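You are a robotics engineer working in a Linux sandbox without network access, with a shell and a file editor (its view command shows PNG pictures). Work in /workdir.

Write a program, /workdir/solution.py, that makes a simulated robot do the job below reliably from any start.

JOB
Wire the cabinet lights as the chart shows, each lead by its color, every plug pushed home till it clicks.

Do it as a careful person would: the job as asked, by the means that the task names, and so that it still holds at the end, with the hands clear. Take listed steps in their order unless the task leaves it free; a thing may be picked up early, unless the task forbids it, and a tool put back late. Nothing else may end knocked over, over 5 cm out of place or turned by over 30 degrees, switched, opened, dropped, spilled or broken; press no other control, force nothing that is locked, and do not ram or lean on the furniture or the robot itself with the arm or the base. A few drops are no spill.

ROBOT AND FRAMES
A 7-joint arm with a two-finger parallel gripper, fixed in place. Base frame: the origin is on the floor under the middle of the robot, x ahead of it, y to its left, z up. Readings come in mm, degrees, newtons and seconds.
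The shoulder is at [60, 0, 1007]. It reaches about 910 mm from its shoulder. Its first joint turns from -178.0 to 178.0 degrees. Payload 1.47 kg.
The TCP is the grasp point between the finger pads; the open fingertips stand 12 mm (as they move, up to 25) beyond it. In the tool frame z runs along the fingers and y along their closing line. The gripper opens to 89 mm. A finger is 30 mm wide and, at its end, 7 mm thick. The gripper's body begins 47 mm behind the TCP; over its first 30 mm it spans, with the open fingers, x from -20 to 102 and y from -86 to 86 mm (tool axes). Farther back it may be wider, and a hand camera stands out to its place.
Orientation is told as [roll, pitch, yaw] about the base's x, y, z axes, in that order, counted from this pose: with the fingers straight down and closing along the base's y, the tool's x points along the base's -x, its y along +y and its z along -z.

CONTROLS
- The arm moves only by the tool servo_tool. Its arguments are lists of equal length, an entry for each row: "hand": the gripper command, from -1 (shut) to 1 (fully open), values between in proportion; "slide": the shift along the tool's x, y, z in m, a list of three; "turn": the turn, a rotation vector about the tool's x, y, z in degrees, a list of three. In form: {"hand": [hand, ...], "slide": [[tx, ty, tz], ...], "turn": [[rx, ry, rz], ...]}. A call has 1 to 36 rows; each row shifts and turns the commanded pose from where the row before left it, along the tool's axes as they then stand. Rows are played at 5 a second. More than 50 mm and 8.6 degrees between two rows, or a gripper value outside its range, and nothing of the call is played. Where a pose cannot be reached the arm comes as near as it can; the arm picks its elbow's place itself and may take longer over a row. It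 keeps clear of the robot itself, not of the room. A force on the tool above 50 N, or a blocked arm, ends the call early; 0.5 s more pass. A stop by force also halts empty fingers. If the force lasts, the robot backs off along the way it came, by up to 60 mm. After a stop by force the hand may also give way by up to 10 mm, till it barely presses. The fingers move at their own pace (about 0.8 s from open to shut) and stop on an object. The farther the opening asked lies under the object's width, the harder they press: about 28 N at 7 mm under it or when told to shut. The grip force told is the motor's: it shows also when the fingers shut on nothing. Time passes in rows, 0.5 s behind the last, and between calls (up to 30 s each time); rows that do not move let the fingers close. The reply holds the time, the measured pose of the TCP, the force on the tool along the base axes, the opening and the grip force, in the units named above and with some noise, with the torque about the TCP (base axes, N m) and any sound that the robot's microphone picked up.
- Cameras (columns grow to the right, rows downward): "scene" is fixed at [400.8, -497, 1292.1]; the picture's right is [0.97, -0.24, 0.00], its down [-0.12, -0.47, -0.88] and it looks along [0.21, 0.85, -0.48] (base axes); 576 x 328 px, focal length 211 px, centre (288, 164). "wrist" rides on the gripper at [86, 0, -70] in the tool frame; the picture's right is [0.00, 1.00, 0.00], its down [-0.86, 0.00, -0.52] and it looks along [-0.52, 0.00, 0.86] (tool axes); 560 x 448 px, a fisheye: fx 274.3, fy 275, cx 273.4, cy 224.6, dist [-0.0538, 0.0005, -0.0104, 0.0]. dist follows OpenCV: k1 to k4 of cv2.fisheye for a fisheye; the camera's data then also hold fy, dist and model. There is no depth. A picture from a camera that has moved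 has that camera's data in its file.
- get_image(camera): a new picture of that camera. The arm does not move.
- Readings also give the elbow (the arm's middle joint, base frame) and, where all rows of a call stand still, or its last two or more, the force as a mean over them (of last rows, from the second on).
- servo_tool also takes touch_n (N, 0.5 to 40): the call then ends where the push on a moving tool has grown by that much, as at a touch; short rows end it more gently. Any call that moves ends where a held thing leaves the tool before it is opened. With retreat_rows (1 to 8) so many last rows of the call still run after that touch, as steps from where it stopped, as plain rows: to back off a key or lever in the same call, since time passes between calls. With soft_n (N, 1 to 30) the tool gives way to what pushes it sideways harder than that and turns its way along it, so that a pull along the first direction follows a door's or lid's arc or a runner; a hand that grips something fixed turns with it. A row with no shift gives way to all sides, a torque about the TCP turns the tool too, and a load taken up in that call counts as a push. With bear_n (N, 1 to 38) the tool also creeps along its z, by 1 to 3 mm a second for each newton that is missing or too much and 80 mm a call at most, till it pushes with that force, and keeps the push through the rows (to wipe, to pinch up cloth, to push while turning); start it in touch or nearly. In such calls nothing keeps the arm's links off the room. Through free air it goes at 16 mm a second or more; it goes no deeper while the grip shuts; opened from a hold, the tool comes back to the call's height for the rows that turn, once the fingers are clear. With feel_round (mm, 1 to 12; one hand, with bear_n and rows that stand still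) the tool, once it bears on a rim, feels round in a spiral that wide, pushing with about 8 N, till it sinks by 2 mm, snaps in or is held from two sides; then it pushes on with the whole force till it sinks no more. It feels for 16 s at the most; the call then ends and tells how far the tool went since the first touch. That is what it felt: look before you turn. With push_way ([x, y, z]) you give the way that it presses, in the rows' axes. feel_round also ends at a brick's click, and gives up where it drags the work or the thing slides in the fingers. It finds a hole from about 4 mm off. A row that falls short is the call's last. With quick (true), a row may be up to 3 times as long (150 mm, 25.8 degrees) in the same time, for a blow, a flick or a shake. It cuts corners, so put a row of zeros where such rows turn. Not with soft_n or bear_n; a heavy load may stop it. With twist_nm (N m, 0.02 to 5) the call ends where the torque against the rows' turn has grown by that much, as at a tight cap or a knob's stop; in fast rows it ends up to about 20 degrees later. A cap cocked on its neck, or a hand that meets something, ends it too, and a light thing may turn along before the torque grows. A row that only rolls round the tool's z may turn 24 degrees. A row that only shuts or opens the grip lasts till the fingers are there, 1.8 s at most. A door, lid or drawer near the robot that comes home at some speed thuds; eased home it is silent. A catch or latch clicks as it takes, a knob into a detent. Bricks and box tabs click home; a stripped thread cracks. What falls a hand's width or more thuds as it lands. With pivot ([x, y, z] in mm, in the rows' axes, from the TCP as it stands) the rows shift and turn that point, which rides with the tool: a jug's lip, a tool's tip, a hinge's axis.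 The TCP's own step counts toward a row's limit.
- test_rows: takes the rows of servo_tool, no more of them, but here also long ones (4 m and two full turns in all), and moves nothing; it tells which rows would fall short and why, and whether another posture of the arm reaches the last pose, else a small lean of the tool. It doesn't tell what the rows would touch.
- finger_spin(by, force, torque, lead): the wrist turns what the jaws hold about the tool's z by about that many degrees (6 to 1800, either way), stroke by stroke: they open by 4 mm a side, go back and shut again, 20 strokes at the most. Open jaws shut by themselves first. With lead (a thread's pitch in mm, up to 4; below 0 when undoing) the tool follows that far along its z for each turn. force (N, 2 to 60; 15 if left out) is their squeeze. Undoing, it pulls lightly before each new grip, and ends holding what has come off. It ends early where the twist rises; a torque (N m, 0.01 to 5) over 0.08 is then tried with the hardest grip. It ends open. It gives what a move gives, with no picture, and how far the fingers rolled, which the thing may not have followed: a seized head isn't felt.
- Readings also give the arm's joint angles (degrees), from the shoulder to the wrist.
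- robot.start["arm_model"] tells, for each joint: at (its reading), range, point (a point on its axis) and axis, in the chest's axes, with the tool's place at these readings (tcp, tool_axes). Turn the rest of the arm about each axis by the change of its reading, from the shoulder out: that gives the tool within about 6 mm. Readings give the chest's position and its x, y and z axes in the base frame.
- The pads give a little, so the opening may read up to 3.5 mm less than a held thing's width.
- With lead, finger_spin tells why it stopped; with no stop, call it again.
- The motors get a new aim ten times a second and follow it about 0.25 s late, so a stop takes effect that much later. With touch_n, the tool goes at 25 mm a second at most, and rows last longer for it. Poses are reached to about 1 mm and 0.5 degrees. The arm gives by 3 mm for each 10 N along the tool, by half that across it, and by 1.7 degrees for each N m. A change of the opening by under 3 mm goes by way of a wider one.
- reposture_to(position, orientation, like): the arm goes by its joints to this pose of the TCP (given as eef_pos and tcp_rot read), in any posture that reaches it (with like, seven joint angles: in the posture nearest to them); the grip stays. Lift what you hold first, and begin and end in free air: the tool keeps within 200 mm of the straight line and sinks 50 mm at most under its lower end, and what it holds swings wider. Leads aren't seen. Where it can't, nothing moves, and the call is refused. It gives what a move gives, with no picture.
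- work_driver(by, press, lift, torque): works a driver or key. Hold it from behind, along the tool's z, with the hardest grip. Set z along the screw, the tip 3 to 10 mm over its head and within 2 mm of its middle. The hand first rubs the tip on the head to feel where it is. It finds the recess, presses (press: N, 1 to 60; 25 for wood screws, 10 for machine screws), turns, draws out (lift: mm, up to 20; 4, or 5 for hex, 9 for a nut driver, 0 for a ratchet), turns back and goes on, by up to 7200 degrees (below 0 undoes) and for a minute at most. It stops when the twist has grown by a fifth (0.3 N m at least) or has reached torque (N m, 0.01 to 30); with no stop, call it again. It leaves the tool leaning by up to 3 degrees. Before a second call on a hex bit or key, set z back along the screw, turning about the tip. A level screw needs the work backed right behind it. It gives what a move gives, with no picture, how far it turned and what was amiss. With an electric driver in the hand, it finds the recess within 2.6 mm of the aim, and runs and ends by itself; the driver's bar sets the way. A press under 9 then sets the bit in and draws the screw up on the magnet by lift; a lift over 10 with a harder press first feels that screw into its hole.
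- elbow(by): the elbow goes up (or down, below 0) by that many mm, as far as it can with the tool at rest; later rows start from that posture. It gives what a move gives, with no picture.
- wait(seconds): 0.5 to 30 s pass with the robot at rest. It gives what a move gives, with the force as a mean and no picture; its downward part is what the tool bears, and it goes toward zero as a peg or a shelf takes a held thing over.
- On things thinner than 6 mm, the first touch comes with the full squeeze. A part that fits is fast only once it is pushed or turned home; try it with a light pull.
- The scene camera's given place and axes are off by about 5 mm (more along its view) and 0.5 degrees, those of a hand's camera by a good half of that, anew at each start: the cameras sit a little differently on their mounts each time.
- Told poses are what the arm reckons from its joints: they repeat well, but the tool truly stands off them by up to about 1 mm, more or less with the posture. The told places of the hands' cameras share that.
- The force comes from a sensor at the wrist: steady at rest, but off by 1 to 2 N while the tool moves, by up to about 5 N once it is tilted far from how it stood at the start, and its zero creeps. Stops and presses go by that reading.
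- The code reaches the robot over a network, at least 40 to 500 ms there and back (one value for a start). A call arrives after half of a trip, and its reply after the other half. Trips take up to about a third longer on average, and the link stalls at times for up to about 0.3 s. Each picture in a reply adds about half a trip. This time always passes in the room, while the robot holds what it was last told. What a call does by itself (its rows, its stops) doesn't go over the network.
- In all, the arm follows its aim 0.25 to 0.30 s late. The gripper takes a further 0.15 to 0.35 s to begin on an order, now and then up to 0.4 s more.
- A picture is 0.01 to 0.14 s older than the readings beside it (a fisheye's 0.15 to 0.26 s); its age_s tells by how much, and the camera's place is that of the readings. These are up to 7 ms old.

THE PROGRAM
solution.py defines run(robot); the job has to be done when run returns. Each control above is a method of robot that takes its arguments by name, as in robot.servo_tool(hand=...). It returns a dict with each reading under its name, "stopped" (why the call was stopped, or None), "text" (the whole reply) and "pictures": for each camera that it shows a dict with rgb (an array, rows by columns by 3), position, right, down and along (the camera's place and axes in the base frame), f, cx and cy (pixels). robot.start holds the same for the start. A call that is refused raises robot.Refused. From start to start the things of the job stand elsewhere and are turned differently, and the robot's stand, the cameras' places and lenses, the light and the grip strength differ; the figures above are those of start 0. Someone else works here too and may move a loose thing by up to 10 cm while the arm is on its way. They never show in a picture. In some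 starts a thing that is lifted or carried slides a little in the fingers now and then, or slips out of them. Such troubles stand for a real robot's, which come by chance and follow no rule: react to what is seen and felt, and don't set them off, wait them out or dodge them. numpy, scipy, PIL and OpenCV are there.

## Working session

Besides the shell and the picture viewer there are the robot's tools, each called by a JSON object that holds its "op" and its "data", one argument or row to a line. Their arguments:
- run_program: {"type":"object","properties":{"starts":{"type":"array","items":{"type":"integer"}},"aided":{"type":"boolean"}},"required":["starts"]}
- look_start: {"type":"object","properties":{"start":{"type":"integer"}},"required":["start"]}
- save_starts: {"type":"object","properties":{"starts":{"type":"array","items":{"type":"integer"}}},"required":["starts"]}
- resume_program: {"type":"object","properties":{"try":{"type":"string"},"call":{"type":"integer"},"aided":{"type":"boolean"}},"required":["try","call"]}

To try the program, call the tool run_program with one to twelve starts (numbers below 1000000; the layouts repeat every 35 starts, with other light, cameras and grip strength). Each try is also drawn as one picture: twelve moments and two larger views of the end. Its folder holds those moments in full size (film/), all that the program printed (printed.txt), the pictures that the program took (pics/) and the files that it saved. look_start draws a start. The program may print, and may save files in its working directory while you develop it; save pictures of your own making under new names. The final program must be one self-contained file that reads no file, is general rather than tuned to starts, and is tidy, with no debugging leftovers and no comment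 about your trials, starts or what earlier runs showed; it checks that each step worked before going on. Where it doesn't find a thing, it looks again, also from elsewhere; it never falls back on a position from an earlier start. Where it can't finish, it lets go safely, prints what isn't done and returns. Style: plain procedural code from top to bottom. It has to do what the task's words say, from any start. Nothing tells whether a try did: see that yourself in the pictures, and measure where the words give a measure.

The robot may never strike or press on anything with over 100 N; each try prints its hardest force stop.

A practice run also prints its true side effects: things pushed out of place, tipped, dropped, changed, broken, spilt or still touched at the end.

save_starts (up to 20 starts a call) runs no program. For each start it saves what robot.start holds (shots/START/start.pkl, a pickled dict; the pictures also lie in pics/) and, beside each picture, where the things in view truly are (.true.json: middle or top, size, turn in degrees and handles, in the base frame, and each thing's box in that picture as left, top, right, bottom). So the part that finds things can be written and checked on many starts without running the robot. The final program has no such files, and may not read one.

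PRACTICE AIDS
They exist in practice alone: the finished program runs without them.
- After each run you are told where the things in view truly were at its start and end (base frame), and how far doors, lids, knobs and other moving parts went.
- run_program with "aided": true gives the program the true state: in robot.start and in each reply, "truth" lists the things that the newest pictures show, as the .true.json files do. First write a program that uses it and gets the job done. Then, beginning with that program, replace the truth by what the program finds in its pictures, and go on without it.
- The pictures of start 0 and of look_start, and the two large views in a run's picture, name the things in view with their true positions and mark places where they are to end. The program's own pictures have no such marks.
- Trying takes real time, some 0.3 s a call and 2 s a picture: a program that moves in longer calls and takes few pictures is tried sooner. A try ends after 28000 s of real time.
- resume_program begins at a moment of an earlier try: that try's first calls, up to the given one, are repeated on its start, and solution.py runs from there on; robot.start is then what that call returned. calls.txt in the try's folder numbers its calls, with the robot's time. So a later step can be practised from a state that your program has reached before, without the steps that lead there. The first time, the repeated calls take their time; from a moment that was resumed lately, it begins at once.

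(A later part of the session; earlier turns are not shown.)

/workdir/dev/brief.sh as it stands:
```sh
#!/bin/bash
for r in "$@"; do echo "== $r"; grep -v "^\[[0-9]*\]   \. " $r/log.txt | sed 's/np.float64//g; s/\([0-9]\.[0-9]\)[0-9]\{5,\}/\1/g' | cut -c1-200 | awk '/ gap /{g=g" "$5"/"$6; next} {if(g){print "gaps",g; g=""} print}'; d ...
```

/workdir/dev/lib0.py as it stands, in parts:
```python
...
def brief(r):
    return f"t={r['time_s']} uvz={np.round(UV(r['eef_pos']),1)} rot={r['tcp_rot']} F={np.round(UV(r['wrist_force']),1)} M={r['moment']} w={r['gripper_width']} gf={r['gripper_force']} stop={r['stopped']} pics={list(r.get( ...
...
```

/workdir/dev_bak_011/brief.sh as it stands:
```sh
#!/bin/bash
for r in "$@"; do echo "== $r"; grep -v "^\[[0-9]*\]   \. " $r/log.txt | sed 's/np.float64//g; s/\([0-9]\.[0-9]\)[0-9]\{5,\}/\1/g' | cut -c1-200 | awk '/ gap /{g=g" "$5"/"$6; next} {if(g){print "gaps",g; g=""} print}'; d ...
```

{"op": "run_program", "data": {
  "starts": [1068,7375,42424,86868,101010,75757,434343,700025,800028,900008,53535,212121]
}}

```text
start 1068: the program ran to its end; ended at 328 s after 209 calls; force stops 0; side effects: none; picture: runs/015_start1068/film.png
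truly, at the start (base frame, mm): red lead middle [329.0, 286.0, 744.0]; red plug middle [325.0, 409.0, 747.0], turned -31.0 degrees; red plug middle [439.0, 341.0, 747.0], turned -31.0 degrees; green lead middle [391.0, 266.0, 743.0]; green plug middle [387.0, 390.0, 747.0], turned -30.0 degrees; green plug middle [501.0, 324.0, 747.0], turned -30.0 degrees; yellow lead middle [513.0, 159.0, 743.0]; yellow plug middle [523.0, 281.0, 747.0], turned -37.0 degrees; yellow plug middle [628.0, 201.0, 747.0], turned -37.0 degrees; blue lead middle [659.0, 25.0, 743.0]; blue plug middle [648.0, 147.0, 747.0], turned -27.0 degrees; blue plug middle [766.0, 86.0, 747.0], turned -27.0 degrees
truly, at the end (base frame, mm): red lead middle [384.0, 433.0, 760.0]; red plug middle [376.0, 574.0, 776.0], turned -45.0 degrees; red plug middle [524.0, 426.0, 776.0], turned -45.0 degrees; green lead middle [433.0, 374.0, 757.0]; green plug middle [459.0, 494.0, 776.0], turned -45.0 degrees; green plug middle [554.0, 399.0, 776.0], turned -45.0 degrees; yellow lead middle [573.0, 233.0, 756.0]; yellow plug middle [609.0, 341.0, 776.0], turned -45.0 degrees; yellow plug middle [684.0, 266.0, 776.0], turned -45.0 degrees; blue lead middle [639.0, 215.0, 767.0]; blue plug middle [581.0, 369.0, 776.0], turned -45.0 degrees; blue plug middle [793.0, 157.0, 776.0], turned -45.0 degrees; wiring chart middle [720.0, 606.0, 873.0], turned -30.0 degrees
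All eight plugs are home.

start 7375: the program ran to its end; ended at 399 s after 231 calls; force stops 0; side effects: none; picture: runs/015_start7375/film.png
truly, at the start (base frame, mm): red lead middle [362.0, 315.0, 743.0]; red plug middle [398.0, 433.0, 747.0], turned -49.0 degrees; red plug middle [483.0, 332.0, 747.0], turned -50.0 degrees; green lead middle [365.0, 241.0, 744.0]; green plug middle [382.0, 363.0, 747.0], turned -41.0 degrees; green plug middle [485.0, 279.0, 747.0], turned -41.0 degrees; yellow lead middle [517.0, 54.0, 743.0]; yellow plug middle [490.0, 174.0, 747.0], turned -20.0 degrees; yellow plug middle [614.0, 128.0, 747.0], turned -20.0 degrees; blue lead middle [768.0, -53.0, 743.0]; blue plug middle [732.0, 65.0, 747.0], turned -16.0 degrees; blue plug middle [859.0, 29.0, 747.0], turned -16.0 degrees
truly, at the end (base frame, mm): red lead middle [384.0, 364.0, 757.0]; red plug middle [376.0, 503.0, 776.0], turned -45.0 degrees; red plug middle [524.0, 355.0, 776.0], turned -45.0 degrees; green lead middle [433.0, 304.0, 757.0]; green plug middle [459.0, 424.0, 776.0], turned -45.0 degrees; green plug middle [554.0, 328.0, 775.0], turned -45.0 degrees; yellow lead middle [573.0, 162.0, 757.0]; yellow plug middle [609.0, 270.0, 776.0], turned -45.0 degrees; yellow plug middle [684.0, 196.0, 776.0], turned -45.0 degrees; blue lead middle [639.0, 144.0, 768.0]; blue plug middle [581.0, 298.0, 776.0], turned -45.0 degrees; blue plug middle [793.0, 86.0, 776.0], turned -45.0 degrees; wiring chart middle [765.0, 443.0, 873.0], turned -41.0 degrees
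All eight plugs are home.

start 42424: the program ran to its end; ended at 378 s after 232 calls; force stops 0; side effects: none; picture: runs/015_start42424/film.png
truly, at the start (base frame, mm): red lead middle [388.0, 273.0, 743.0]; red plug middle [381.0, 396.0, 747.0], turned -29.0 degrees; red plug middle [496.0, 331.0, 747.0], turned -30.0 degrees; green lead middle [407.0, 213.0, 744.0]; green plug middle [417.0, 338.0, 747.0], turned -36.0 degrees; green plug middle [523.0, 259.0, 747.0], turned -37.0 degrees; yellow lead middle [525.0, 58.0, 743.0]; yellow plug middle [505.0, 179.0, 747.0], turned -23.0 degrees; yellow plug middle [626.0, 126.0, 747.0], turned -24.0 degrees; blue lead middle [548.0, -11.0, 744.0]; blue plug middle [532.0, 111.0, 747.0], turned -25.0 degrees; blue plug middle [652.0, 54.0, 747.0], turned -25.0 degrees
truly, at the end (base frame, mm): red lead middle [385.0, 363.0, 756.0]; red plug middle [376.0, 503.0, 776.0], turned -45.0 degrees; red plug middle [524.0, 355.0, 776.0], turned -45.0 degrees; green lead middle [433.0, 304.0, 758.0]; green plug middle [459.0, 424.0, 776.0], turned -45.0 degrees; green plug middle [554.0, 328.0, 776.0], turned -45.0 degrees; yellow lead middle [574.0, 160.0, 757.0]; yellow plug middle [609.0, 270.0, 776.0], turned -45.0 degrees; yellow plug middle [684.0, 196.0, 776.0], turned -45.0 degrees; blue lead middle [639.0, 144.0, 768.0]; blue plug middle [581.0, 298.0, 776.0], turned -45.0 degrees; blue plug middle [793.0, 86.0, 776.0], turned -45.0 degrees; wiring chart middle [787.0, 513.0, 873.0], turned -51.0 degrees
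All eight plugs are home.

start 86868: the program ran to its end; ended at 478 s after 241 calls; force stops 0; side effects: none; picture: runs/015_start86868/film.png
truly, at the start (base frame, mm): red lead middle [267.0, 371.0, 743.0]; red plug middle [219.0, 484.0, 747.0], turned -10.0 degrees; red plug middle [350.0, 461.0, 747.0], turned -10.0 degrees; green lead middle [432.0, 220.0, 744.0]; green plug middle [455.0, 342.0, 747.0], turned -43.0 degrees; green plug middle [552.0, 253.0, 747.0], turned -43.0 degrees; yellow lead middle [524.0, 141.0, 743.0]; yellow plug middle [503.0, 262.0, 747.0], turned -24.0 degrees; yellow plug middle [625.0, 210.0, 747.0], turned -23.0 degrees; blue lead middle [683.0, 56.0, 743.0]; blue plug middle [729.0, 170.0, 747.0], turned -55.0 degrees; blue plug middle [806.0, 62.0, 747.0], turned -55.0 degrees; leg socket middle [810.0, -131.0, 758.0], turned -45.0 degrees; leg tube middle [880.0, -60.0, 791.0], turned -45.0 degrees
truly, at the end (base frame, mm): red lead middle [384.0, 433.0, 759.0]; red plug middle [376.0, 574.0, 776.0], turned -45.0 degrees; red plug middle [524.0, 426.0, 776.0], turned -45.0 degrees; green lead middle [431.0, 377.0, 757.0]; green plug middle [459.0, 494.0, 776.0], turned -45.0 degrees; green plug middle [554.0, 399.0, 776.0], turned -45.0 degrees; yellow lead middle [575.0, 230.0, 756.0]; yellow plug middle [609.0, 341.0, 776.0], turned -45.0 degrees; yellow plug middle [683.0, 267.0, 776.0], turned -45.0 degrees; blue lead middle [639.0, 215.0, 768.0]; blue plug middle [581.0, 369.0, 776.0], turned -45.0 degrees; blue plug middle [793.0, 157.0, 776.0], turned -45.0 degrees; wiring chart middle [725.0, 636.0, 873.0], turned -33.0 degrees
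All eight plugs are home.

start 101010: the program ran to its end; ended at 333 s after 211 calls; force stops 0; side effects: none; picture: runs/015_start101010/film.png
truly, at the start (base frame, mm): red lead middle [200.0, 539.0, 743.0]; red plug middle [193.0, 662.0, 747.0], turned -29.0 degrees; red plug middle [308.0, 597.0, 747.0], turned -29.0 degrees; green lead middle [382.0, 306.0, 743.0]; green plug middle [425.0, 423.0, 747.0], turned -52.0 degrees; green plug middle [506.0, 319.0, 747.0], turned -52.0 degrees; yellow lead middle [432.0, 254.0, 744.0]; yellow plug middle [451.0, 375.0, 747.0], turned -42.0 degrees; yellow plug middle [549.0, 287.0, 747.0], turned -42.0 degrees; blue lead middle [520.0, 137.0, 743.0]; blue plug middle [577.0, 246.0, 747.0], turned -60.0 degrees; blue plug middle [643.0, 131.0, 747.0], turned -60.0 degrees
truly, at the end (base frame, mm): red lead middle [314.0, 505.0, 756.0]; red plug middle [305.0, 645.0, 776.0], turned -45.0 degrees; red plug middle [454.0, 496.0, 776.0], turned -45.0 degrees; green lead middle [376.0, 435.0, 757.0]; green plug middle [388.0, 565.0, 776.0], turned -45.0 degrees; green plug middle [484.0, 470.0, 776.0], turned -45.0 degrees; yellow lead middle [486.0, 343.0, 760.0]; yellow plug middle [539.0, 411.0, 776.0], turned -45.0 degrees; yellow plug middle [613.0, 337.0, 776.0], turned -45.0 degrees; blue lead middle [568.0, 286.0, 766.0]; blue plug middle [510.0, 440.0, 776.0], turned -45.0 degrees; blue plug middle [722.0, 228.0, 776.0], turned -45.0 degrees; wiring chart middle [704.0, 595.0, 873.0], turned -46.0 degrees
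All eight plugs are home.

start 75757: the program ran to its end; ended at 359 s after 213 calls; force stops 0; side effects: none; picture: runs/015_start75757/film.png
truly, at the start (base frame, mm): red lead middle [205.0, 350.0, 739.0]; red plug middle [198.0, 472.0, 747.0], turned -29.0 degrees; red plug middle [313.0, 407.0, 747.0], turned -29.0 degrees; green lead middle [375.0, 256.0, 743.0]; green plug middle [372.0, 380.0, 747.0], turned -31.0 degrees; green plug middle [486.0, 313.0, 747.0], turned -32.0 degrees; yellow lead middle [432.0, 295.0, 743.0]; yellow plug middle [481.0, 408.0, 747.0], turned -56.0 degrees; yellow plug middle [554.0, 298.0, 747.0], turned -56.0 degrees; blue lead middle [514.0, 87.0, 742.0]; blue plug middle [554.0, 203.0, 747.0], turned -52.0 degrees; blue plug middle [636.0, 100.0, 747.0], turned -51.0 degrees
truly, at the end (base frame, mm): red lead middle [313.0, 505.0, 756.0]; red plug middle [305.0, 645.0, 776.0], turned -45.0 degrees; red plug middle [454.0, 496.0, 776.0], turned -45.0 degrees; green lead middle [364.0, 443.0, 757.0]; green plug middle [388.0, 565.0, 776.0], turned -45.0 degrees; green plug middle [484.0, 470.0, 776.0], turned -45.0 degrees; yellow lead middle [502.0, 303.0, 756.0]; yellow plug middle [538.0, 411.0, 776.0], turned -45.0 degrees; yellow plug middle [613.0, 337.0, 776.0], turned -45.0 degrees; blue lead middle [568.0, 286.0, 768.0]; blue plug middle [510.0, 440.0, 776.0], turned -45.0 degrees; blue plug middle [722.0, 228.0, 776.0], turned -45.0 degrees; wiring chart middle [743.0, 580.0, 873.0], turned -53.0 degrees
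All eight plugs are home.

start 434343: the program ran to its end; ended at 486 s after 291 calls; force stops 0; side effects: none; picture: runs/015_start434343/film.png
truly, at the start (base frame, mm): red lead middle [138.0, 532.0, 743.0]; red plug middle [179.0, 648.0, 747.0], turned -52.0 degrees; red plug middle [261.0, 543.0, 747.0], turned -52.0 degrees; green lead middle [363.0, 212.0, 744.0]; green plug middle [375.0, 337.0, 747.0], turned -38.0 degrees; green plug middle [479.0, 255.0, 747.0], turned -37.0 degrees; yellow lead middle [430.0, 264.0, 743.0]; yellow plug middle [485.0, 373.0, 747.0], turned -60.0 degrees; yellow plug middle [552.0, 260.0, 747.0], turned -60.0 degrees; blue lead middle [392.0, 106.0, 741.0]; blue plug middle [414.0, 227.0, 747.0], turned -45.0 degrees; blue plug middle [511.0, 136.0, 747.0], turned -43.0 degrees
truly, at the end (base frame, mm): red lead middle [272.0, 478.0, 756.0]; red plug middle [270.0, 609.0, 776.0], turned -45.0 degrees; red plug middle [418.0, 461.0, 776.0], turned -46.0 degrees; green lead middle [318.0, 429.0, 761.0]; green plug middle [353.0, 529.0, 776.0], turned -45.0 degrees; green plug middle [448.0, 434.0, 776.0], turned -45.0 degrees; yellow lead middle [461.0, 274.0, 756.0]; yellow plug middle [503.0, 376.0, 776.0], turned -46.0 degrees; yellow plug middle [577.0, 302.0, 776.0], turned -46.0 degrees; blue lead middle [533.0, 250.0, 767.0]; blue plug middle [475.0, 404.0, 776.0], turned -45.0 degrees; blue plug middle [687.0, 192.0, 776.0], turned -45.0 degrees; wiring chart middle [727.0, 533.0, 873.0], turned -58.0 degrees
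All eight plugs are home.

start 700025: the program ran to its end; ended at 453 s after 235 calls; force stops 0; side effects: none; picture: runs/015_start700025/film.png
truly, at the start (base frame, mm): red lead middle [362.0, 315.0, 743.0]; red plug middle [398.0, 433.0, 747.0], turned -49.0 degrees; red plug middle [483.0, 332.0, 747.0], turned -50.0 degrees; green lead middle [365.0, 241.0, 744.0]; green plug middle [382.0, 363.0, 747.0], turned -41.0 degrees; green plug middle [485.0, 279.0, 747.0], turned -41.0 degrees; yellow lead middle [517.0, 54.0, 743.0]; yellow plug middle [490.0, 174.0, 747.0], turned -20.0 degrees; yellow plug middle [614.0, 128.0, 747.0], turned -20.0 degrees; blue lead middle [768.0, -53.0, 743.0]; blue plug middle [732.0, 65.0, 747.0], turned -16.0 degrees
truly, at the end (base frame, mm): red lead middle [384.0, 364.0, 756.0]; red plug middle [376.0, 503.0, 776.0], turned -45.0 degrees; red plug middle [524.0, 355.0, 776.0], turned -45.0 degrees; green lead middle [433.0, 303.0, 757.0]; green plug middle [459.0, 424.0, 776.0], turned -45.0 degrees; green plug middle [554.0, 328.0, 776.0], turned -45.0 degrees; yellow lead middle [573.0, 162.0, 756.0]; yellow plug middle [609.0, 270.0, 776.0], turned -45.0 degrees; yellow plug middle [684.0, 196.0, 776.0], turned -45.0 degrees; blue lead middle [639.0, 144.0, 767.0]; blue plug middle [581.0, 298.0, 776.0], turned -45.0 degrees; blue plug middle [793.0, 86.0, 776.0], turned -45.0 degrees; wiring chart middle [765.0, 443.0, 873.0], turned -41.0 degrees
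All eight plugs are home.

start 800028: the program ran to its end; ended at 426 s after 212 calls; force stops 0; side effects: none; picture: runs/015_start800028/film.png
truly, at the start (base frame, mm): red lead middle [267.0, 371.0, 743.0]; red plug middle [219.0, 484.0, 747.0], turned -10.0 degrees; red plug middle [350.0, 461.0, 747.0], turned -10.0 degrees; green lead middle [432.0, 220.0, 744.0]; green plug middle [455.0, 342.0, 747.0], turned -43.0 degrees; green plug middle [552.0, 253.0, 747.0], turned -43.0 degrees; yellow lead middle [524.0, 141.0, 743.0]; yellow plug middle [503.0, 262.0, 747.0], turned -24.0 degrees; yellow plug middle [625.0, 210.0, 747.0], turned -23.0 degrees; blue lead middle [683.0, 56.0, 743.0]; blue plug middle [729.0, 170.0, 747.0], turned -55.0 degrees; blue plug middle [806.0, 62.0, 747.0], turned -55.0 degrees
truly, at the end (base frame, mm): red lead middle [383.0, 434.0, 759.0]; red plug middle [376.0, 574.0, 776.0], turned -45.0 degrees; red plug middle [524.0, 426.0, 776.0], turned -45.0 degrees; green lead middle [434.0, 373.0, 757.0]; green plug middle [459.0, 494.0, 776.0], turned -45.0 degrees; green plug middle [553.0, 398.0, 776.0], turned -45.0 degrees; yellow lead middle [575.0, 230.0, 756.0]; yellow plug middle [609.0, 341.0, 776.0], turned -45.0 degrees; yellow plug middle [684.0, 266.0, 776.0], turned -45.0 degrees; blue lead middle [639.0, 215.0, 768.0]; blue plug middle [581.0, 369.0, 776.0], turned -45.0 degrees; blue plug middle [793.0, 157.0, 776.0], turned -45.0 degrees; wiring chart middle [725.0, 636.0, 873.0], turned -33.0 degrees
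All eight plugs are home.

start 900008: the program ran to its end; ended at 339 s after 211 calls; force stops 0; side effects: none; picture: runs/015_start900008/film.png
truly, at the start (base frame, mm): red lead middle [329.0, 286.0, 744.0]; red plug middle [325.0, 409.0, 747.0], turned -31.0 degrees; red plug middle [439.0, 341.0, 747.0], turned -31.0 degrees; green lead middle [391.0, 266.0, 743.0]; green plug middle [387.0, 390.0, 747.0], turned -30.0 degrees; green plug middle [501.0, 324.0, 747.0], turned -30.0 degrees; yellow lead middle [513.0, 159.0, 743.0]; yellow plug middle [523.0, 281.0, 747.0], turned -37.0 degrees; yellow plug middle [628.0, 201.0, 747.0], turned -37.0 degrees; blue lead middle [659.0, 25.0, 743.0]; blue plug middle [648.0, 147.0, 747.0], turned -27.0 degrees; blue plug middle [766.0, 86.0, 747.0], turned -27.0 degrees
truly, at the end (base frame, mm): red lead middle [384.0, 433.0, 760.0]; red plug middle [376.0, 574.0, 776.0], turned -45.0 degrees; red plug middle [524.0, 426.0, 776.0], turned -45.0 degrees; green lead middle [433.0, 374.0, 757.0]; green plug middle [459.0, 494.0, 776.0], turned -45.0 degrees; green plug middle [554.0, 399.0, 776.0], turned -45.0 degrees; yellow lead middle [573.0, 233.0, 757.0]; yellow plug middle [609.0, 341.0, 776.0], turned -45.0 degrees; yellow plug middle [683.0, 266.0, 776.0], turned -45.0 degrees; blue lead middle [639.0, 215.0, 768.0]; blue plug middle [581.0, 369.0, 776.0], turned -45.0 degrees; blue plug middle [793.0, 157.0, 776.0], turned -45.0 degrees; wiring chart middle [720.0, 606.0, 873.0], turned -30.0 degrees
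All eight plugs are home.

start 53535: the program ran to its end; ended at 412 s after 232 calls; force stops 0; side effects: none; picture: runs/015_start53535/film.png
truly, at the start (base frame, mm): red lead middle [133.0, 537.0, 743.0]; red plug middle [256.0, 528.0, 747.0], turned -62.0 degrees; green lead middle [261.0, 387.0, 743.0]; green plug middle [302.0, 505.0, 747.0], turned -51.0 degrees; green plug middle [384.0, 401.0, 747.0], turned -51.0 degrees; yellow lead middle [279.0, 315.0, 744.0]; yellow plug middle [344.0, 420.0, 747.0], turned -64.0 degrees; yellow plug middle [401.0, 301.0, 747.0], turned -64.0 degrees; blue lead middle [458.0, 210.0, 743.0]; blue plug middle [544.0, 296.0, 747.0], turned -78.0 degrees; blue plug middle [573.0, 167.0, 747.0], turned -78.0 degrees; leg socket middle [668.0, -60.0, 758.0], turned -45.0 degrees; leg tube middle [739.0, 11.0, 791.0], turned -45.0 degrees; leg tube middle [803.0, 74.0, 791.0], turned -45.0 degrees
truly, at the end (base frame, mm): red lead middle [242.0, 505.0, 759.0]; red plug middle [234.0, 645.0, 776.0], turned -45.0 degrees; red plug middle [383.0, 496.0, 776.0], turned -45.0 degrees; green lead middle [293.0, 444.0, 757.0]; green plug middle [317.0, 565.0, 776.0], turned -45.0 degrees; green plug middle [413.0, 470.0, 776.0], turned -45.0 degrees; yellow lead middle [433.0, 301.0, 756.0]; yellow plug middle [468.0, 411.0, 776.0], turned -45.0 degrees; yellow plug middle [542.0, 337.0, 776.0], turned -45.0 degrees; blue lead middle [497.0, 286.0, 768.0]; blue plug middle [440.0, 440.0, 776.0], turned -45.0 degrees; blue plug middle [652.0, 228.0, 776.0], turned -45.0 degrees; wiring chart middle [642.0, 609.0, 873.0], turned -41.0 degrees
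All eight plugs are home.

start 212121: the program ran to its end; ended at 435 s after 253 calls; force stops 0; side effects: none; picture: runs/015_start212121/film.png
truly, at the start (base frame, mm): red lead middle [127.0, 446.0, 743.0]; red plug middle [177.0, 558.0, 747.0], turned -56.0 degrees; red plug middle [250.0, 449.0, 747.0], turned -56.0 degrees; green lead middle [353.0, 246.0, 743.0]; green plug middle [357.0, 370.0, 747.0], turned -34.0 degrees; green plug middle [467.0, 297.0, 747.0], turned -34.0 degrees; yellow lead middle [416.0, 194.0, 744.0]; yellow plug middle [406.0, 316.0, 747.0], turned -28.0 degrees; yellow plug middle [522.0, 254.0, 747.0], turned -28.0 degrees; blue lead middle [417.0, -21.0, 736.0]; blue plug middle [420.0, 101.0, 747.0], turned -34.0 degrees; blue plug middle [530.0, 27.0, 747.0], turned -34.0 degrees; leg tube middle [739.0, -60.0, 791.0], turned -45.0 degrees; leg socket middle [668.0, -131.0, 758.0], turned -45.0 degrees; leg tube middle [803.0, 4.0, 791.0], turned -45.0 degrees; leg tube middle [803.0, -124.0, 791.0], turned -45.0 degrees
truly, at the end (base frame, mm): red lead middle [242.0, 434.0, 757.0]; red plug middle [234.0, 574.0, 776.0], turned -45.0 degrees; red plug middle [383.0, 426.0, 776.0], turned -45.0 degrees; green lead middle [307.0, 362.0, 756.0]; green plug middle [318.0, 494.0, 776.0], turned -44.0 degrees; green plug middle [413.0, 398.0, 776.0], turned -44.0 degrees; yellow lead middle [431.0, 234.0, 756.0]; yellow plug middle [468.0, 341.0, 776.0], turned -45.0 degrees; yellow plug middle [542.0, 266.0, 776.0], turned -45.0 degrees; blue lead middle [497.0, 215.0, 768.0]; blue plug middle [440.0, 369.0, 776.0], turned -45.0 degrees; blue plug middle [652.0, 157.0, 776.0], turned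 -45.0 degrees; wiring chart middle [548.0, 605.0, 873.0], turned -51.0 degrees
All eight plugs are home.
```

```bash
cd /workdir && cat > dev/events.sh <<'E'
#!/bin/bash
for r in "$@"; do echo "== $r j3 $(grep -o ' j -\?[0-9]* ' $r/log.txt | awk '{print $2}' | sort -n | sed -n '1p;$p' | xargs)"; /workdir/dev/brief.sh $r | grep -E "PULL|LAY|FEEL|PICK|PRESS|False|REFU|FAULT" | cut -c1-200; grep -h "out of reach" $r/log.txt | cut -c1-250; grep -h "stopped" $r/log.txt | grep -v "snap" | grep -v "w 1[78]\.. 0\.. " | cut -c1-230; done
E
chmod +x dev/events.sh; dev/events.sh runs/015_*; for r in runs/015_*; do sed -n 1,3p $r/log.txt | cut -c1-130; done
```

```text
== runs/015_start101010 j3 -64 60
== runs/015_start1068 j3 -73 65
== runs/015_start212121 j3 -68 54
[135] PULL FREE yellow 112.0 [   9.1 -161.9    3. ] [  86.1 -243.2    3. ] -136.56
[154] PULL FREE yellow 40.0 [  39.6 -183.6    3. ] [  61.4 -217.1    3. ] -146.9
[141]   . servo 26 {'touch_n': 5} t=241.7 [  82.4 -238.5   39.6] [0.2, 0.3, -91.3] F [0.1 0.4 0.1] w 2.2 27.3 j 18 -61 {'stopped': 'row 26: the force on the tool changed by as much as was asked; the com'}
== runs/015_start42424 j3 -116 48
[177] PULL FREE blue 52.0 [ 128.7 -202.9    3. ] [ 165.  -240.2    3. ] 44.24
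== runs/015_start434343 j3 -54 56
[110] PULL FREE green 154.0 [  19.1 -163.9    3. ] [-115.9  -89.8    3. ] -118.75
[173] PULL FREE blue 64.0 [ 104.7 -196.4    3. ] [ 160.8 -227.1    3. ] 61.4
[192] PULL FREE green 58.0 [  10.9 -166.6    3. ] [ -34.1 -203.1    3. ] 129.0
[234] PULL FREE blue 40.0 [ 142.3 -211.3    3. ] [ 179.8 -225.1    3. ] -110.23
== runs/015_start53535 j3 -45 59
[177] PULL FREE red 40.0 [-183.1 -119.3    3. ] [-194.1 -157.7    3. ] -16.04
== runs/015_start700025 j3 -32 48
[158] PULL FREE blue 178.0 [ 444.7 -167.3    3. ] [ 342.2 -312.8    3. ] -35.17
[157]   . servo 7  t=300.4 [414.3  -1.5 114. ] [0.0, -22.1, 13.9] F [-0.1  0.4  0. ] w 22.0 0.1 j -5 164 {'out of reach': 'row 5 (row 5: the arm is stretched; short by 19.0 mm and 2.0 degrees)'}
== runs/015_start7375 j3 -66 47
[154] PULL FREE blue 178.0 [ 445.  -166.5    3. ] [ 341.5 -311.3    3. ] -35.56
[153]   . servo 7  t=261.7 [414.4  -1.2 113.3] [0.0, -22.3, 13.9] F [ 0.  -0.4  0.1] w 21.9 0.0 j -30 159 {'out of reach': 'row 5 (row 5: the arm is stretched; short by 18.0 mm and 2.0 degrees)'}
== runs/015_start75757 j3 -63 39
== runs/015_start800028 j3 -42 39
[122] depth [ 0.4 -1.6  0.1] False
[122] FEEL
[122]   . servo 15 {'touch_n': 22} t=249.1 [-19.6 -21.4  59.5] [0.0, -3.1, 45.1] F [-0.5  2.5 -1.2] w 14.0 27.9 j -29 158 {'stopped': 'row 14: the force on the tool changed by as much as was asked; the com'}
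== runs/015_start86868 j3 -24 67
[101] depth [ 0.8 -4.1  0.7] False
[101] FEEL
[103] LAY DOWN [-20. -70.   8.] 0.0
[101]   . servo 15 {'touch_n': 22} t=195.3 [-19.2 -23.9  59.9] [0.2, -2.9, 44.8] F [ 0.2 -0.9  0. ] w 14.0 27.9 j 30 -171 {'stopped': 'row 12: the force on the tool changed by as much as was asked; the com'}
[106]   . servo 12 {'touch_n': 3} t=222.3 [-20.4 -76.1  29.5] [0.0, -2.7, 45.2] F [-0.1  0.3  0. ] w 14.0 27.9 j 31 -169 {'stopped': 'row 12: the force on the tool changed by as much as was asked; the com'}
== runs/015_start900008 j3 -74 22
[1]   . servo 3  t=1.2 [ 499.4  -31.9 1047.2] [0.0, -2.9, -16.2] F [-0.1 -0.2  0.3] w 89.0 0.1 j -64 -129 
[2]   . repos 0  t=3.5 [ 498.9  -31.4 1046.8] [-0.1, 0.0, -24.2] F [-0.1 -0.2  0. ] w 89.0 0.0 j -13 -158 
[3]   . servo 12  t=6.5 [360.7 360.2 908.1] [0.0, -18.1, 38.0] F [-0.2 -0.2  0. ] w 89.0 0.1 j 14 -162 
[1]   . servo 3  t=1.3 [ 481.9 -126.1 1059.9] [0.1, -3.1, -4.7] F [0.2 0.3 0. ] w 88.8 0.0 j 64 131 
[2]   . repos 0  t=3.6 [ 481.8 -126.2 1059.5] [-0.1, 0.1, 3.3] F [0.  0.3 0.1] w 88.8 0.1 j 18 158 
[3]   . servo 14  t=7.0 [362.1 360.7 907.8] [0.0, -18.2, 61.9] F [-0.1  0.1  0.2] w 88.8 0.1 j 54 150 
[1]   . servo 1  t=0.8 [ 497.2   50.  1006.4] [-0.1, -2.9, -5.2] F [ 0.   0.  -0.1] w 88.8 0.1 j -68 -142 
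[2]   . repos 0  t=2.9 [ 496.8   50.  1005.6] [-0.2, 0.0, -13.6] F [-0.2  0.1  0. ] w 88.8 0.1 j -14 -158 
[3]   . servo 10  t=5.7 [361.  360.9 908.4] [0.2, -18.2, 38.0] F [-0.2  0.  -0.4] w 88.8 0.0 j 8 -162 
[1]   . servo 2  t=1.0 [ 500.4   13.5 1021.3] [0.2, -2.9, 13.7] F [-0.1 -0.2 -0.4] w 88.7 0.0 j -116 123 
[2]   . repos 0  t=4.3 [ 499.9   12.6 1021.1] [0.1, 0.2, 21.5] F [0.  0.2 0.2] w 88.7 0.0 j -1 160 
[3]   . servo 11  t=7.1 [360.1 360.2 906.1] [-0.2, -18.2, 62.1] F [-0.1  0.   0.2] w 88.7 0.1 j 24 157 
[1]   . servo 8  t=2.2 [ 186.8  420.9 1036.7] [0.1, -3.1, 61.3] F [ 0.  -0.1 -0.1] w 88.9 0.0 j -6 -167 
[2]   . repos 0  t=3.1 [ 186.7  421.1 1036.6] [0.0, 0.0, 53.2] F [-0.2  0.   0. ] w 88.9 0.0 j -5 -159 
[3]   . servo 8  t=5.3 [362.4 360.4 906.9] [0.0, -18.0, 38.1] F [ 0.1  0.2 -0.1] w 88.9 0.2 j -15 -159 
[1]   . servo 1  t=0.9 [ 485.8  109.3 1047.7] [0.0, -2.9, 2.3] F [0.  0.  0.1] w 88.8 0.1 j -38 -160 
[2]   . repos 0  t=2.4 [ 486.5  109.3 1047.1] [0.1, -0.2, -5.6] F [-0.2  0.1  0.1] w 88.8 0.1 j -15 -158 
[3]   . servo 9  t=5.0 [361.  359.9 906.8] [0.2, -17.9, 38.1] F [ 0.4 -0.3 -0.2] w 88.8 0.1 j 4 -161 
[1]   . servo 8  t=2.3 [ 216.2  411.7 1051.6] [0.2, -3.1, 57.4] F [ 0.1  0.1 -0.1] w 88.7 0.1 j -1 -168 
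[2]   . repos 0  t=3.6 [ 215.9  410.9 1052.5] [0.0, 0.2, 49.1] F [-0.1 -0.1  0.4] w 88.7 0.1 j -13 -158 
[3]   . servo 7  t=5.8 [362.5 360.8 906.6] [0.0, -18.1, 38.2] F [0.2 0.  0.2] w 88.7 0.1 j -21 -158 
[1]   . servo 1  t=0.9 [ 495.4   63.5 1030.5] [0.1, -3.0, -3.6] F [ 0.1 -0.2 -0.1] w 88.8 0.0 j -66 -142 
[2]   . repos 0  t=3.3 [ 495.4   63.4 1031. ] [0.0, 0.0, -11.7] F [-0.2 -0.4  0.2] w 88.8 0.0 j -6 -159 
[3]   . servo 10  t=6.0 [361.6 360.2 906.4] [0.0, -17.9, 37.8] F [0.1 0.2 0.1] w 88.8 0.1 j 15 -162 
[1]   . servo 3  t=1.4 [ 496.9  -49.1 1115.2] [-0.1, -2.9, -18.3] F [ 0.1  0.2 -0.3] w 88.7 0.1 j -63 -138 
[2]   . repos 0  t=3.6 [ 497.4  -49.3 1114.9] [-0.1, 0.0, -26.5] F [-0.3  0.1 -0.4] w 88.7 0.2 j -18 -158 
[3]   . servo 13  t=6.9 [360.7 360.2 907.6] [0.1, -18.1, 37.9] F [-0.6 -0.6 -0.3] w 88.7 0.1 j 11 -162 
[1]   . servo 4  t=1.5 [ 401.1  277.4 1024.9] [0.1, -3.0, 27.1] F [ 0.1  0.  -0.1] w 88.9 0.0 j 0 -167 
[2]   . repos 0  t=2.9 [ 401.6  277.7 1025.1] [0.1, 0.1, 19.2] F [0.  0.1 0.3] w 88.9 0.0 j -12 -159 
[3]   . servo 6  t=5.0 [362.2 359.8 907. ] [0.1, -18.0, 38.0] F [0.1 0.  0. ] w 88.9 0.0 j -5 -160 
[1]   . servo 1  t=0.9 [ 497.8  -45.8 1015.2] [0.2, -3.3, 6.2] F [-0.1  0.7  0.1] w 88.8 0.0 j 67 131 
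[2]   . repos 0  t=3.8 [ 497.9  -46.1 1015.2] [0.1, -0.1, 14.1] F [-0.2  0.1  0.4] w 88.8 0.0 j 1 160 
[3]   . servo 12  t=7.0 [361.6 361.1 906.9] [-0.1, -18.0, 61.7] F [0.1 0.5 0.6] w 88.8 0.3 j 30 157 
[1]   . servo 3  t=1.2 [ 496.3  -59.2 1098.8] [-0.2, -2.6, -19.9] F [ 0.4 -0.2  0. ] w 88.8 0.0 j -64 -144 
[2]   . repos 0  t=3.3 [ 496.6  -58.7 1098.8] [0.0, 0.1, -27.5] F [0.  0.1 0. ] w 88.8 0.0 j -18 -158 
[3]   . servo 13  t=6.5 [362.3 360.5 906.3] [-0.1, -17.9, 37.8] F [ 0.3 -0.1  0. ] w 88.8 0.1 j 12 -162 
```

```bash
cd /workdir && cat build.sh && wc -l dev/p*.py && cat dev/p1_head.py dev/p2_cam.py dev/p3_strip.py
```

```text
#!/bin/bash
# build.sh [final] [main file]
cd /workdir
M=${2:-dev/p6_main.py}
if [ "$1" = final ]; then cat dev/p[1-5]_*.py $M | grep -v '#DBG' > solution.py
else cat dev/p[1-5]_*.py $M dev/dbg.py > solution.py; fi
python3 -m py_compile solution.py && wc -l solution.py
   52 dev/p1_head.py
   42 dev/p2_cam.py
  104 dev/p3_strip.py
  214 dev/p4_plugs.py
  129 dev/p5_arm.py
  333 dev/p6_main.py
  874 total
"""Wire the cabinet lights: plug each coloured lead into the sockets that the chart gives it.

Lengths are in mm, angles in degrees.  The bench frame has its origin on the bench top, under
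the middle of the hub's front face: u runs along the row of sockets, v into them, z up.
"""
from collections import Counter
from itertools import combinations, groupby
from types import SimpleNamespace

import cv2
import numpy as np
from scipy.optimize import least_squares
from scipy.spatial.transform import Rotation

# The strip of devices: its sockets from left to right, each with its place along u.
SOCKETS = {"driver OUT": -270.0, "sensor OUT": -155.0, "hub POWER": -60.0, "hub SENSOR": -20.0,
           "hub SPOT": 20.0, "hub BAR": 60.0, "bar IN": 165.0, "spot IN": 320.0}
SOCKET_HEIGHT = 36.0

# This job's part of the bench top, and the board on it that carries the devices.
BENCH_LEFT, BENCH_RIGHT, BENCH_FRONT, BENCH_BACK = -410.0, 490.0, -290.0, 100.0
BOARD_LEFT, BOARD_RIGHT, BOARD_FRONT = -350.0, 390.0, -10.0
SURVEY_SHIFTS = [(0, 0), (70, -50), (-70, 40), (-130, -50)]

# The leads: hue range and least saturation of each colour, and the length of its plugs' pins.
COLORS = {"red": (-25, 11, 0.42), "green": (85, 178, 0.25),
          "yellow": (38, 70, 0.42), "blue": (205, 255, 0.36)}
PIN = {"red": 10.0, "green": 14.0, "yellow": 10.0, "blue": 10.0}
PLUG_WIDTH = 14.0
PLUG_LENGTH = 26.0
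LEAD_LENGTH = 410.0
MOST_GAP = 1.5

# The hand, in tool axes: the camera's told place, and the rear edges of the fully open fingertips.
CAMERA_IN_TOOL = {"position": np.array([86.2, 0.0, -70.3]), "right": [0.0, 1.0, 0.0],
                  "down": [-0.8561, 0.0, -0.5168], "along": [-0.5168, 0.0, 0.8561]}
FINGERTIPS = np.array([[14.55, -48.85, 10.9], [14.55, 48.85, 10.9]])
FULL_OPENING = 89.0
PICK_OPENING = 22.0
FINGER_REACH = 25.2
FINGER_HALF_WIDTH = 15.0

# The arm: the wrist lies behind the TCP and inward of the tool's axis.
SHOULDER = np.array([60.0, 0.0, 1007.0])
WRIST_BEHIND, WRIST_INWARD, WRIST_REACH = 247.0, 76.0, 636.0
LEAST_WRIST_MARGIN = -22.0
CARRY_HEIGHT = 65.0

UP = np.array([0.0, 0.0, 1.0])
FINGERS_DOWN = np.diag([-1.0, 1.0, -1.0])


# ---------------------------------------------------------------- the wrist camera

def mounted(picture, mount):
    """The picture with its camera put where it truly sits (mount: shift and tilt, camera axes)."""
    axes = np.array([picture["right"], picture["down"], picture["along"]]).T
    tilt = Rotation.from_rotvec(mount[3:], degrees=True).as_matrix()
    return dict(picture, eye=picture["position"] + axes @ mount[:3], axes=axes @ tilt)


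def lens_stretch(view, angle):
    return 1 + sum(k * angle ** (2 * i + 2) for i, k in enumerate(view["dist"]))


def project(view, points):
    """Pixels at which points of the base frame show; far outside where they don't."""
    local = (points - view["eye"]) @ view["axes"]
    radius = np.maximum(np.hypot(local[..., 0], local[..., 1]), 1e-9)
    angle = np.arctan2(radius, local[..., 2])
    scale = np.where(angle < 1.25, angle * lens_stretch(view, angle), 9.0) / radius
    return local[..., :2] * scale[..., None] * [view["f"], view["fy"]] + [view["cx"], view["cy"]]


def rays(view, pixels):
    """Unit lines of sight through pixels, in the base frame."""
    flat = (np.asarray(pixels, float) - [view["cx"], view["cy"]]) / [view["f"], view["fy"]]
    radius = np.maximum(np.linalg.norm(flat, axis=-1, keepdims=True), 1e-9)
    angle = radius
    for _ in range(6):
        angle = radius / lens_stretch(view, angle)
    return np.concatenate([flat / radius * np.sin(angle), np.cos(angle)], -1) @ view["axes"].T


def sample(view, image, points, outside=0):
    """Values of an image of this view at a grid of points."""
    pixels = project(view, points).astype(np.float32)
    return cv2.remap(image, pixels[..., 0], pixels[..., 1], cv2.INTER_NEAREST, borderValue=outside)


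def disc(diameter):
    return cv2.getStructuringElement(cv2.MORPH_ELLIPSE, (diameter, diameter))


# ---------------------------------------------------------------- finding the strip

def fingertip_pixels(pictures):
    """Where the two open fingertips show: they alone stay dark in every picture."""
    zoom = 4
    bright = np.sort([p["rgb"].max(axis=2) for p in pictures], axis=0)[-2].astype(np.float32)
    found = []
    for corner in ([105, 230], [340, 230]):
        patch = bright[corner[1]:corner[1] + 100, corner[0]:corner[0] + 105]
        patch = cv2.resize(patch, None, fx=zoom, fy=zoom, interpolation=cv2.INTER_CUBIC)
        dark = (patch < 0.5 * np.median(patch)).astype(np.uint8)
        _, parts, stats, _ = cv2.connectedComponentsWithStats(
            cv2.morphologyEx(dark, cv2.MORPH_OPEN, disc(3 * zoom)))
        finger = parts == 1 + np.argmax(stats[1:, cv2.CC_STAT_AREA])
        top = np.argmax(finger.sum(axis=1) > 6 * zoom)
        column = np.nonzero(finger[top + 3 * zoom:top + 18 * zoom])[1].mean()
        found.append((np.array([column + 0.5, top]) / zoom - 0.5) + corner)
    return np.array(found)


def dark_spots(picture, most=120):
    """Pixels of the clearest small, round, dark spots."""
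    gray = picture["rgb"].max(axis=2).astype(np.float32)
    score = np.zeros_like(gray)
    for sigma in (1.2, 1.8, 2.7):
        soft = cv2.GaussianBlur(gray, (0, 0), sigma)
        xx, yy, xy = (cv2.Sobel(soft, -1, dx, dy, scale=0.25) for dx, dy in ((2, 0), (0, 2), (1, 1)))
        weakest_bend = (xx + yy) / 2 - np.hypot((xx - yy) / 2, xy)
        score = np.maximum(score, weakest_bend * sigma ** 2 / (cv2.GaussianBlur(gray, (0, 0), 5) + 25))
    score = cv2.GaussianBlur(score, (0, 0), 0.8)
    peaks = (score == cv2.dilate(score, disc(7))) & (score > 0.025)
    rows, columns = np.nonzero(peaks[1:-1, 1:-1])
    spots = []
    for k in np.argsort(-score[rows + 1, columns + 1])[:most]:
        near = score[rows[k]:rows[k] + 3, columns[k]:columns[k] + 3]
        fine = [(c - a) / (2 * (2 * b - a - c) + 1e-9) for a, b, c in (near[1], near[:, 1])]
        spots.append([columns[k] + 1 + fine[0], rows[k] + 1 + fine[1]])
    return np.array(spots).reshape(-1, 2)


def bench_axes(heading):
    c, s = np.cos(np.radians(heading)), np.sin(np.radians(heading))
    return np.array([[s, -c, 0.0], [c, s, 0.0], UP])


def on_bench(bench, u, v, z):
    """Points of the base frame from their places in the bench frame."""
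    return bench.origin + np.stack(np.broadcast_arrays(u, v, z), axis=-1) @ bench.axes


def in_bench(bench, points):
    return (points - bench.origin) @ bench.axes.T


def socket_points(strip):
    """The sockets' mouths in the base frame; strip holds the bench frame's origin and heading."""
    local = np.array([[u, 0.0, SOCKET_HEIGHT] for u in SOCKETS.values()])
    return strip[:3] + local @ bench_axes(strip[3])


def match_sockets(view, strip, tolerance):
    """Pairs of socket number and the dark spot at its place in this view."""
    gaps = np.linalg.norm(project(view, socket_points(strip))[:, None] - view["spots"], axis=2)
    return [(k, view["spots"][gap.argmin()]) for k, gap in enumerate(gaps)
            if gap.size and gap.min() < tolerance]


def guess_strips(view):
    """Strip poses for which this view shows the hub's four sockets, the best supported first."""
    sight = rays(view, view["spots"])
    sight = sight[sight[:, 2] < -0.2]
    flat = sight / -sight[:, 2:]
    guesses = []
    for a, b in combinations(flat, 2):
        if np.cross(b - a, a)[2] < 0:
            a, b = b, a
        drop = (SOCKETS["hub BAR"] - SOCKETS["hub POWER"]) / np.linalg.norm(b - a)
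        if 80 < drop < 400:
            origin = view["eye"] + drop * (a + b) / 2 - SOCKET_HEIGHT * UP
            strip = np.append(origin, np.degrees(np.arctan2(b[0] - a[0], a[1] - b[1])))
            if {2, 3, 4, 5} <= {k for k, _ in match_sockets(view, strip, 1.5)}:
                guesses.append((len(match_sockets(view, strip, 4.0)), strip))
    return [strip for _, strip in sorted(guesses, key=lambda guess: -guess[0])]


def fit_strip(pictures, strip, mount):
    """Fit the bench frame and the camera's mount to sockets and fingertips; also count the sockets seen."""
    in_tool, tips = dict(pictures[0], **CAMERA_IN_TOOL), fingertip_pixels(pictures)
    for tolerance in (6.0, 3.0, 1.8):
        matches = [match_sockets(mounted(p, mount), strip, tolerance) for p in pictures]

        def errors(x):
            points = socket_points(x[:4])
            seen = [project(mounted(p, x[4:]), points)[k] - spot
                    for p, pairs in zip(pictures, matches) for k, spot in pairs]
            fingers = 2 * (project(mounted(in_tool, x[4:]), FINGERTIPS) - tips)
            return np.concatenate(seen + [fingers.ravel(), x[4:7] / 6, x[7:] / 0.6])

        x = least_squares(errors, np.concatenate([strip, mount]), loss="soft_l1").x
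        strip, mount = x[:4], x[4:]
    bench = SimpleNamespace(origin=strip[:3], heading=strip[3], axes=bench_axes(strip[3]))
    return bench, mount, len({k for pairs in matches for k, _ in pairs})
```

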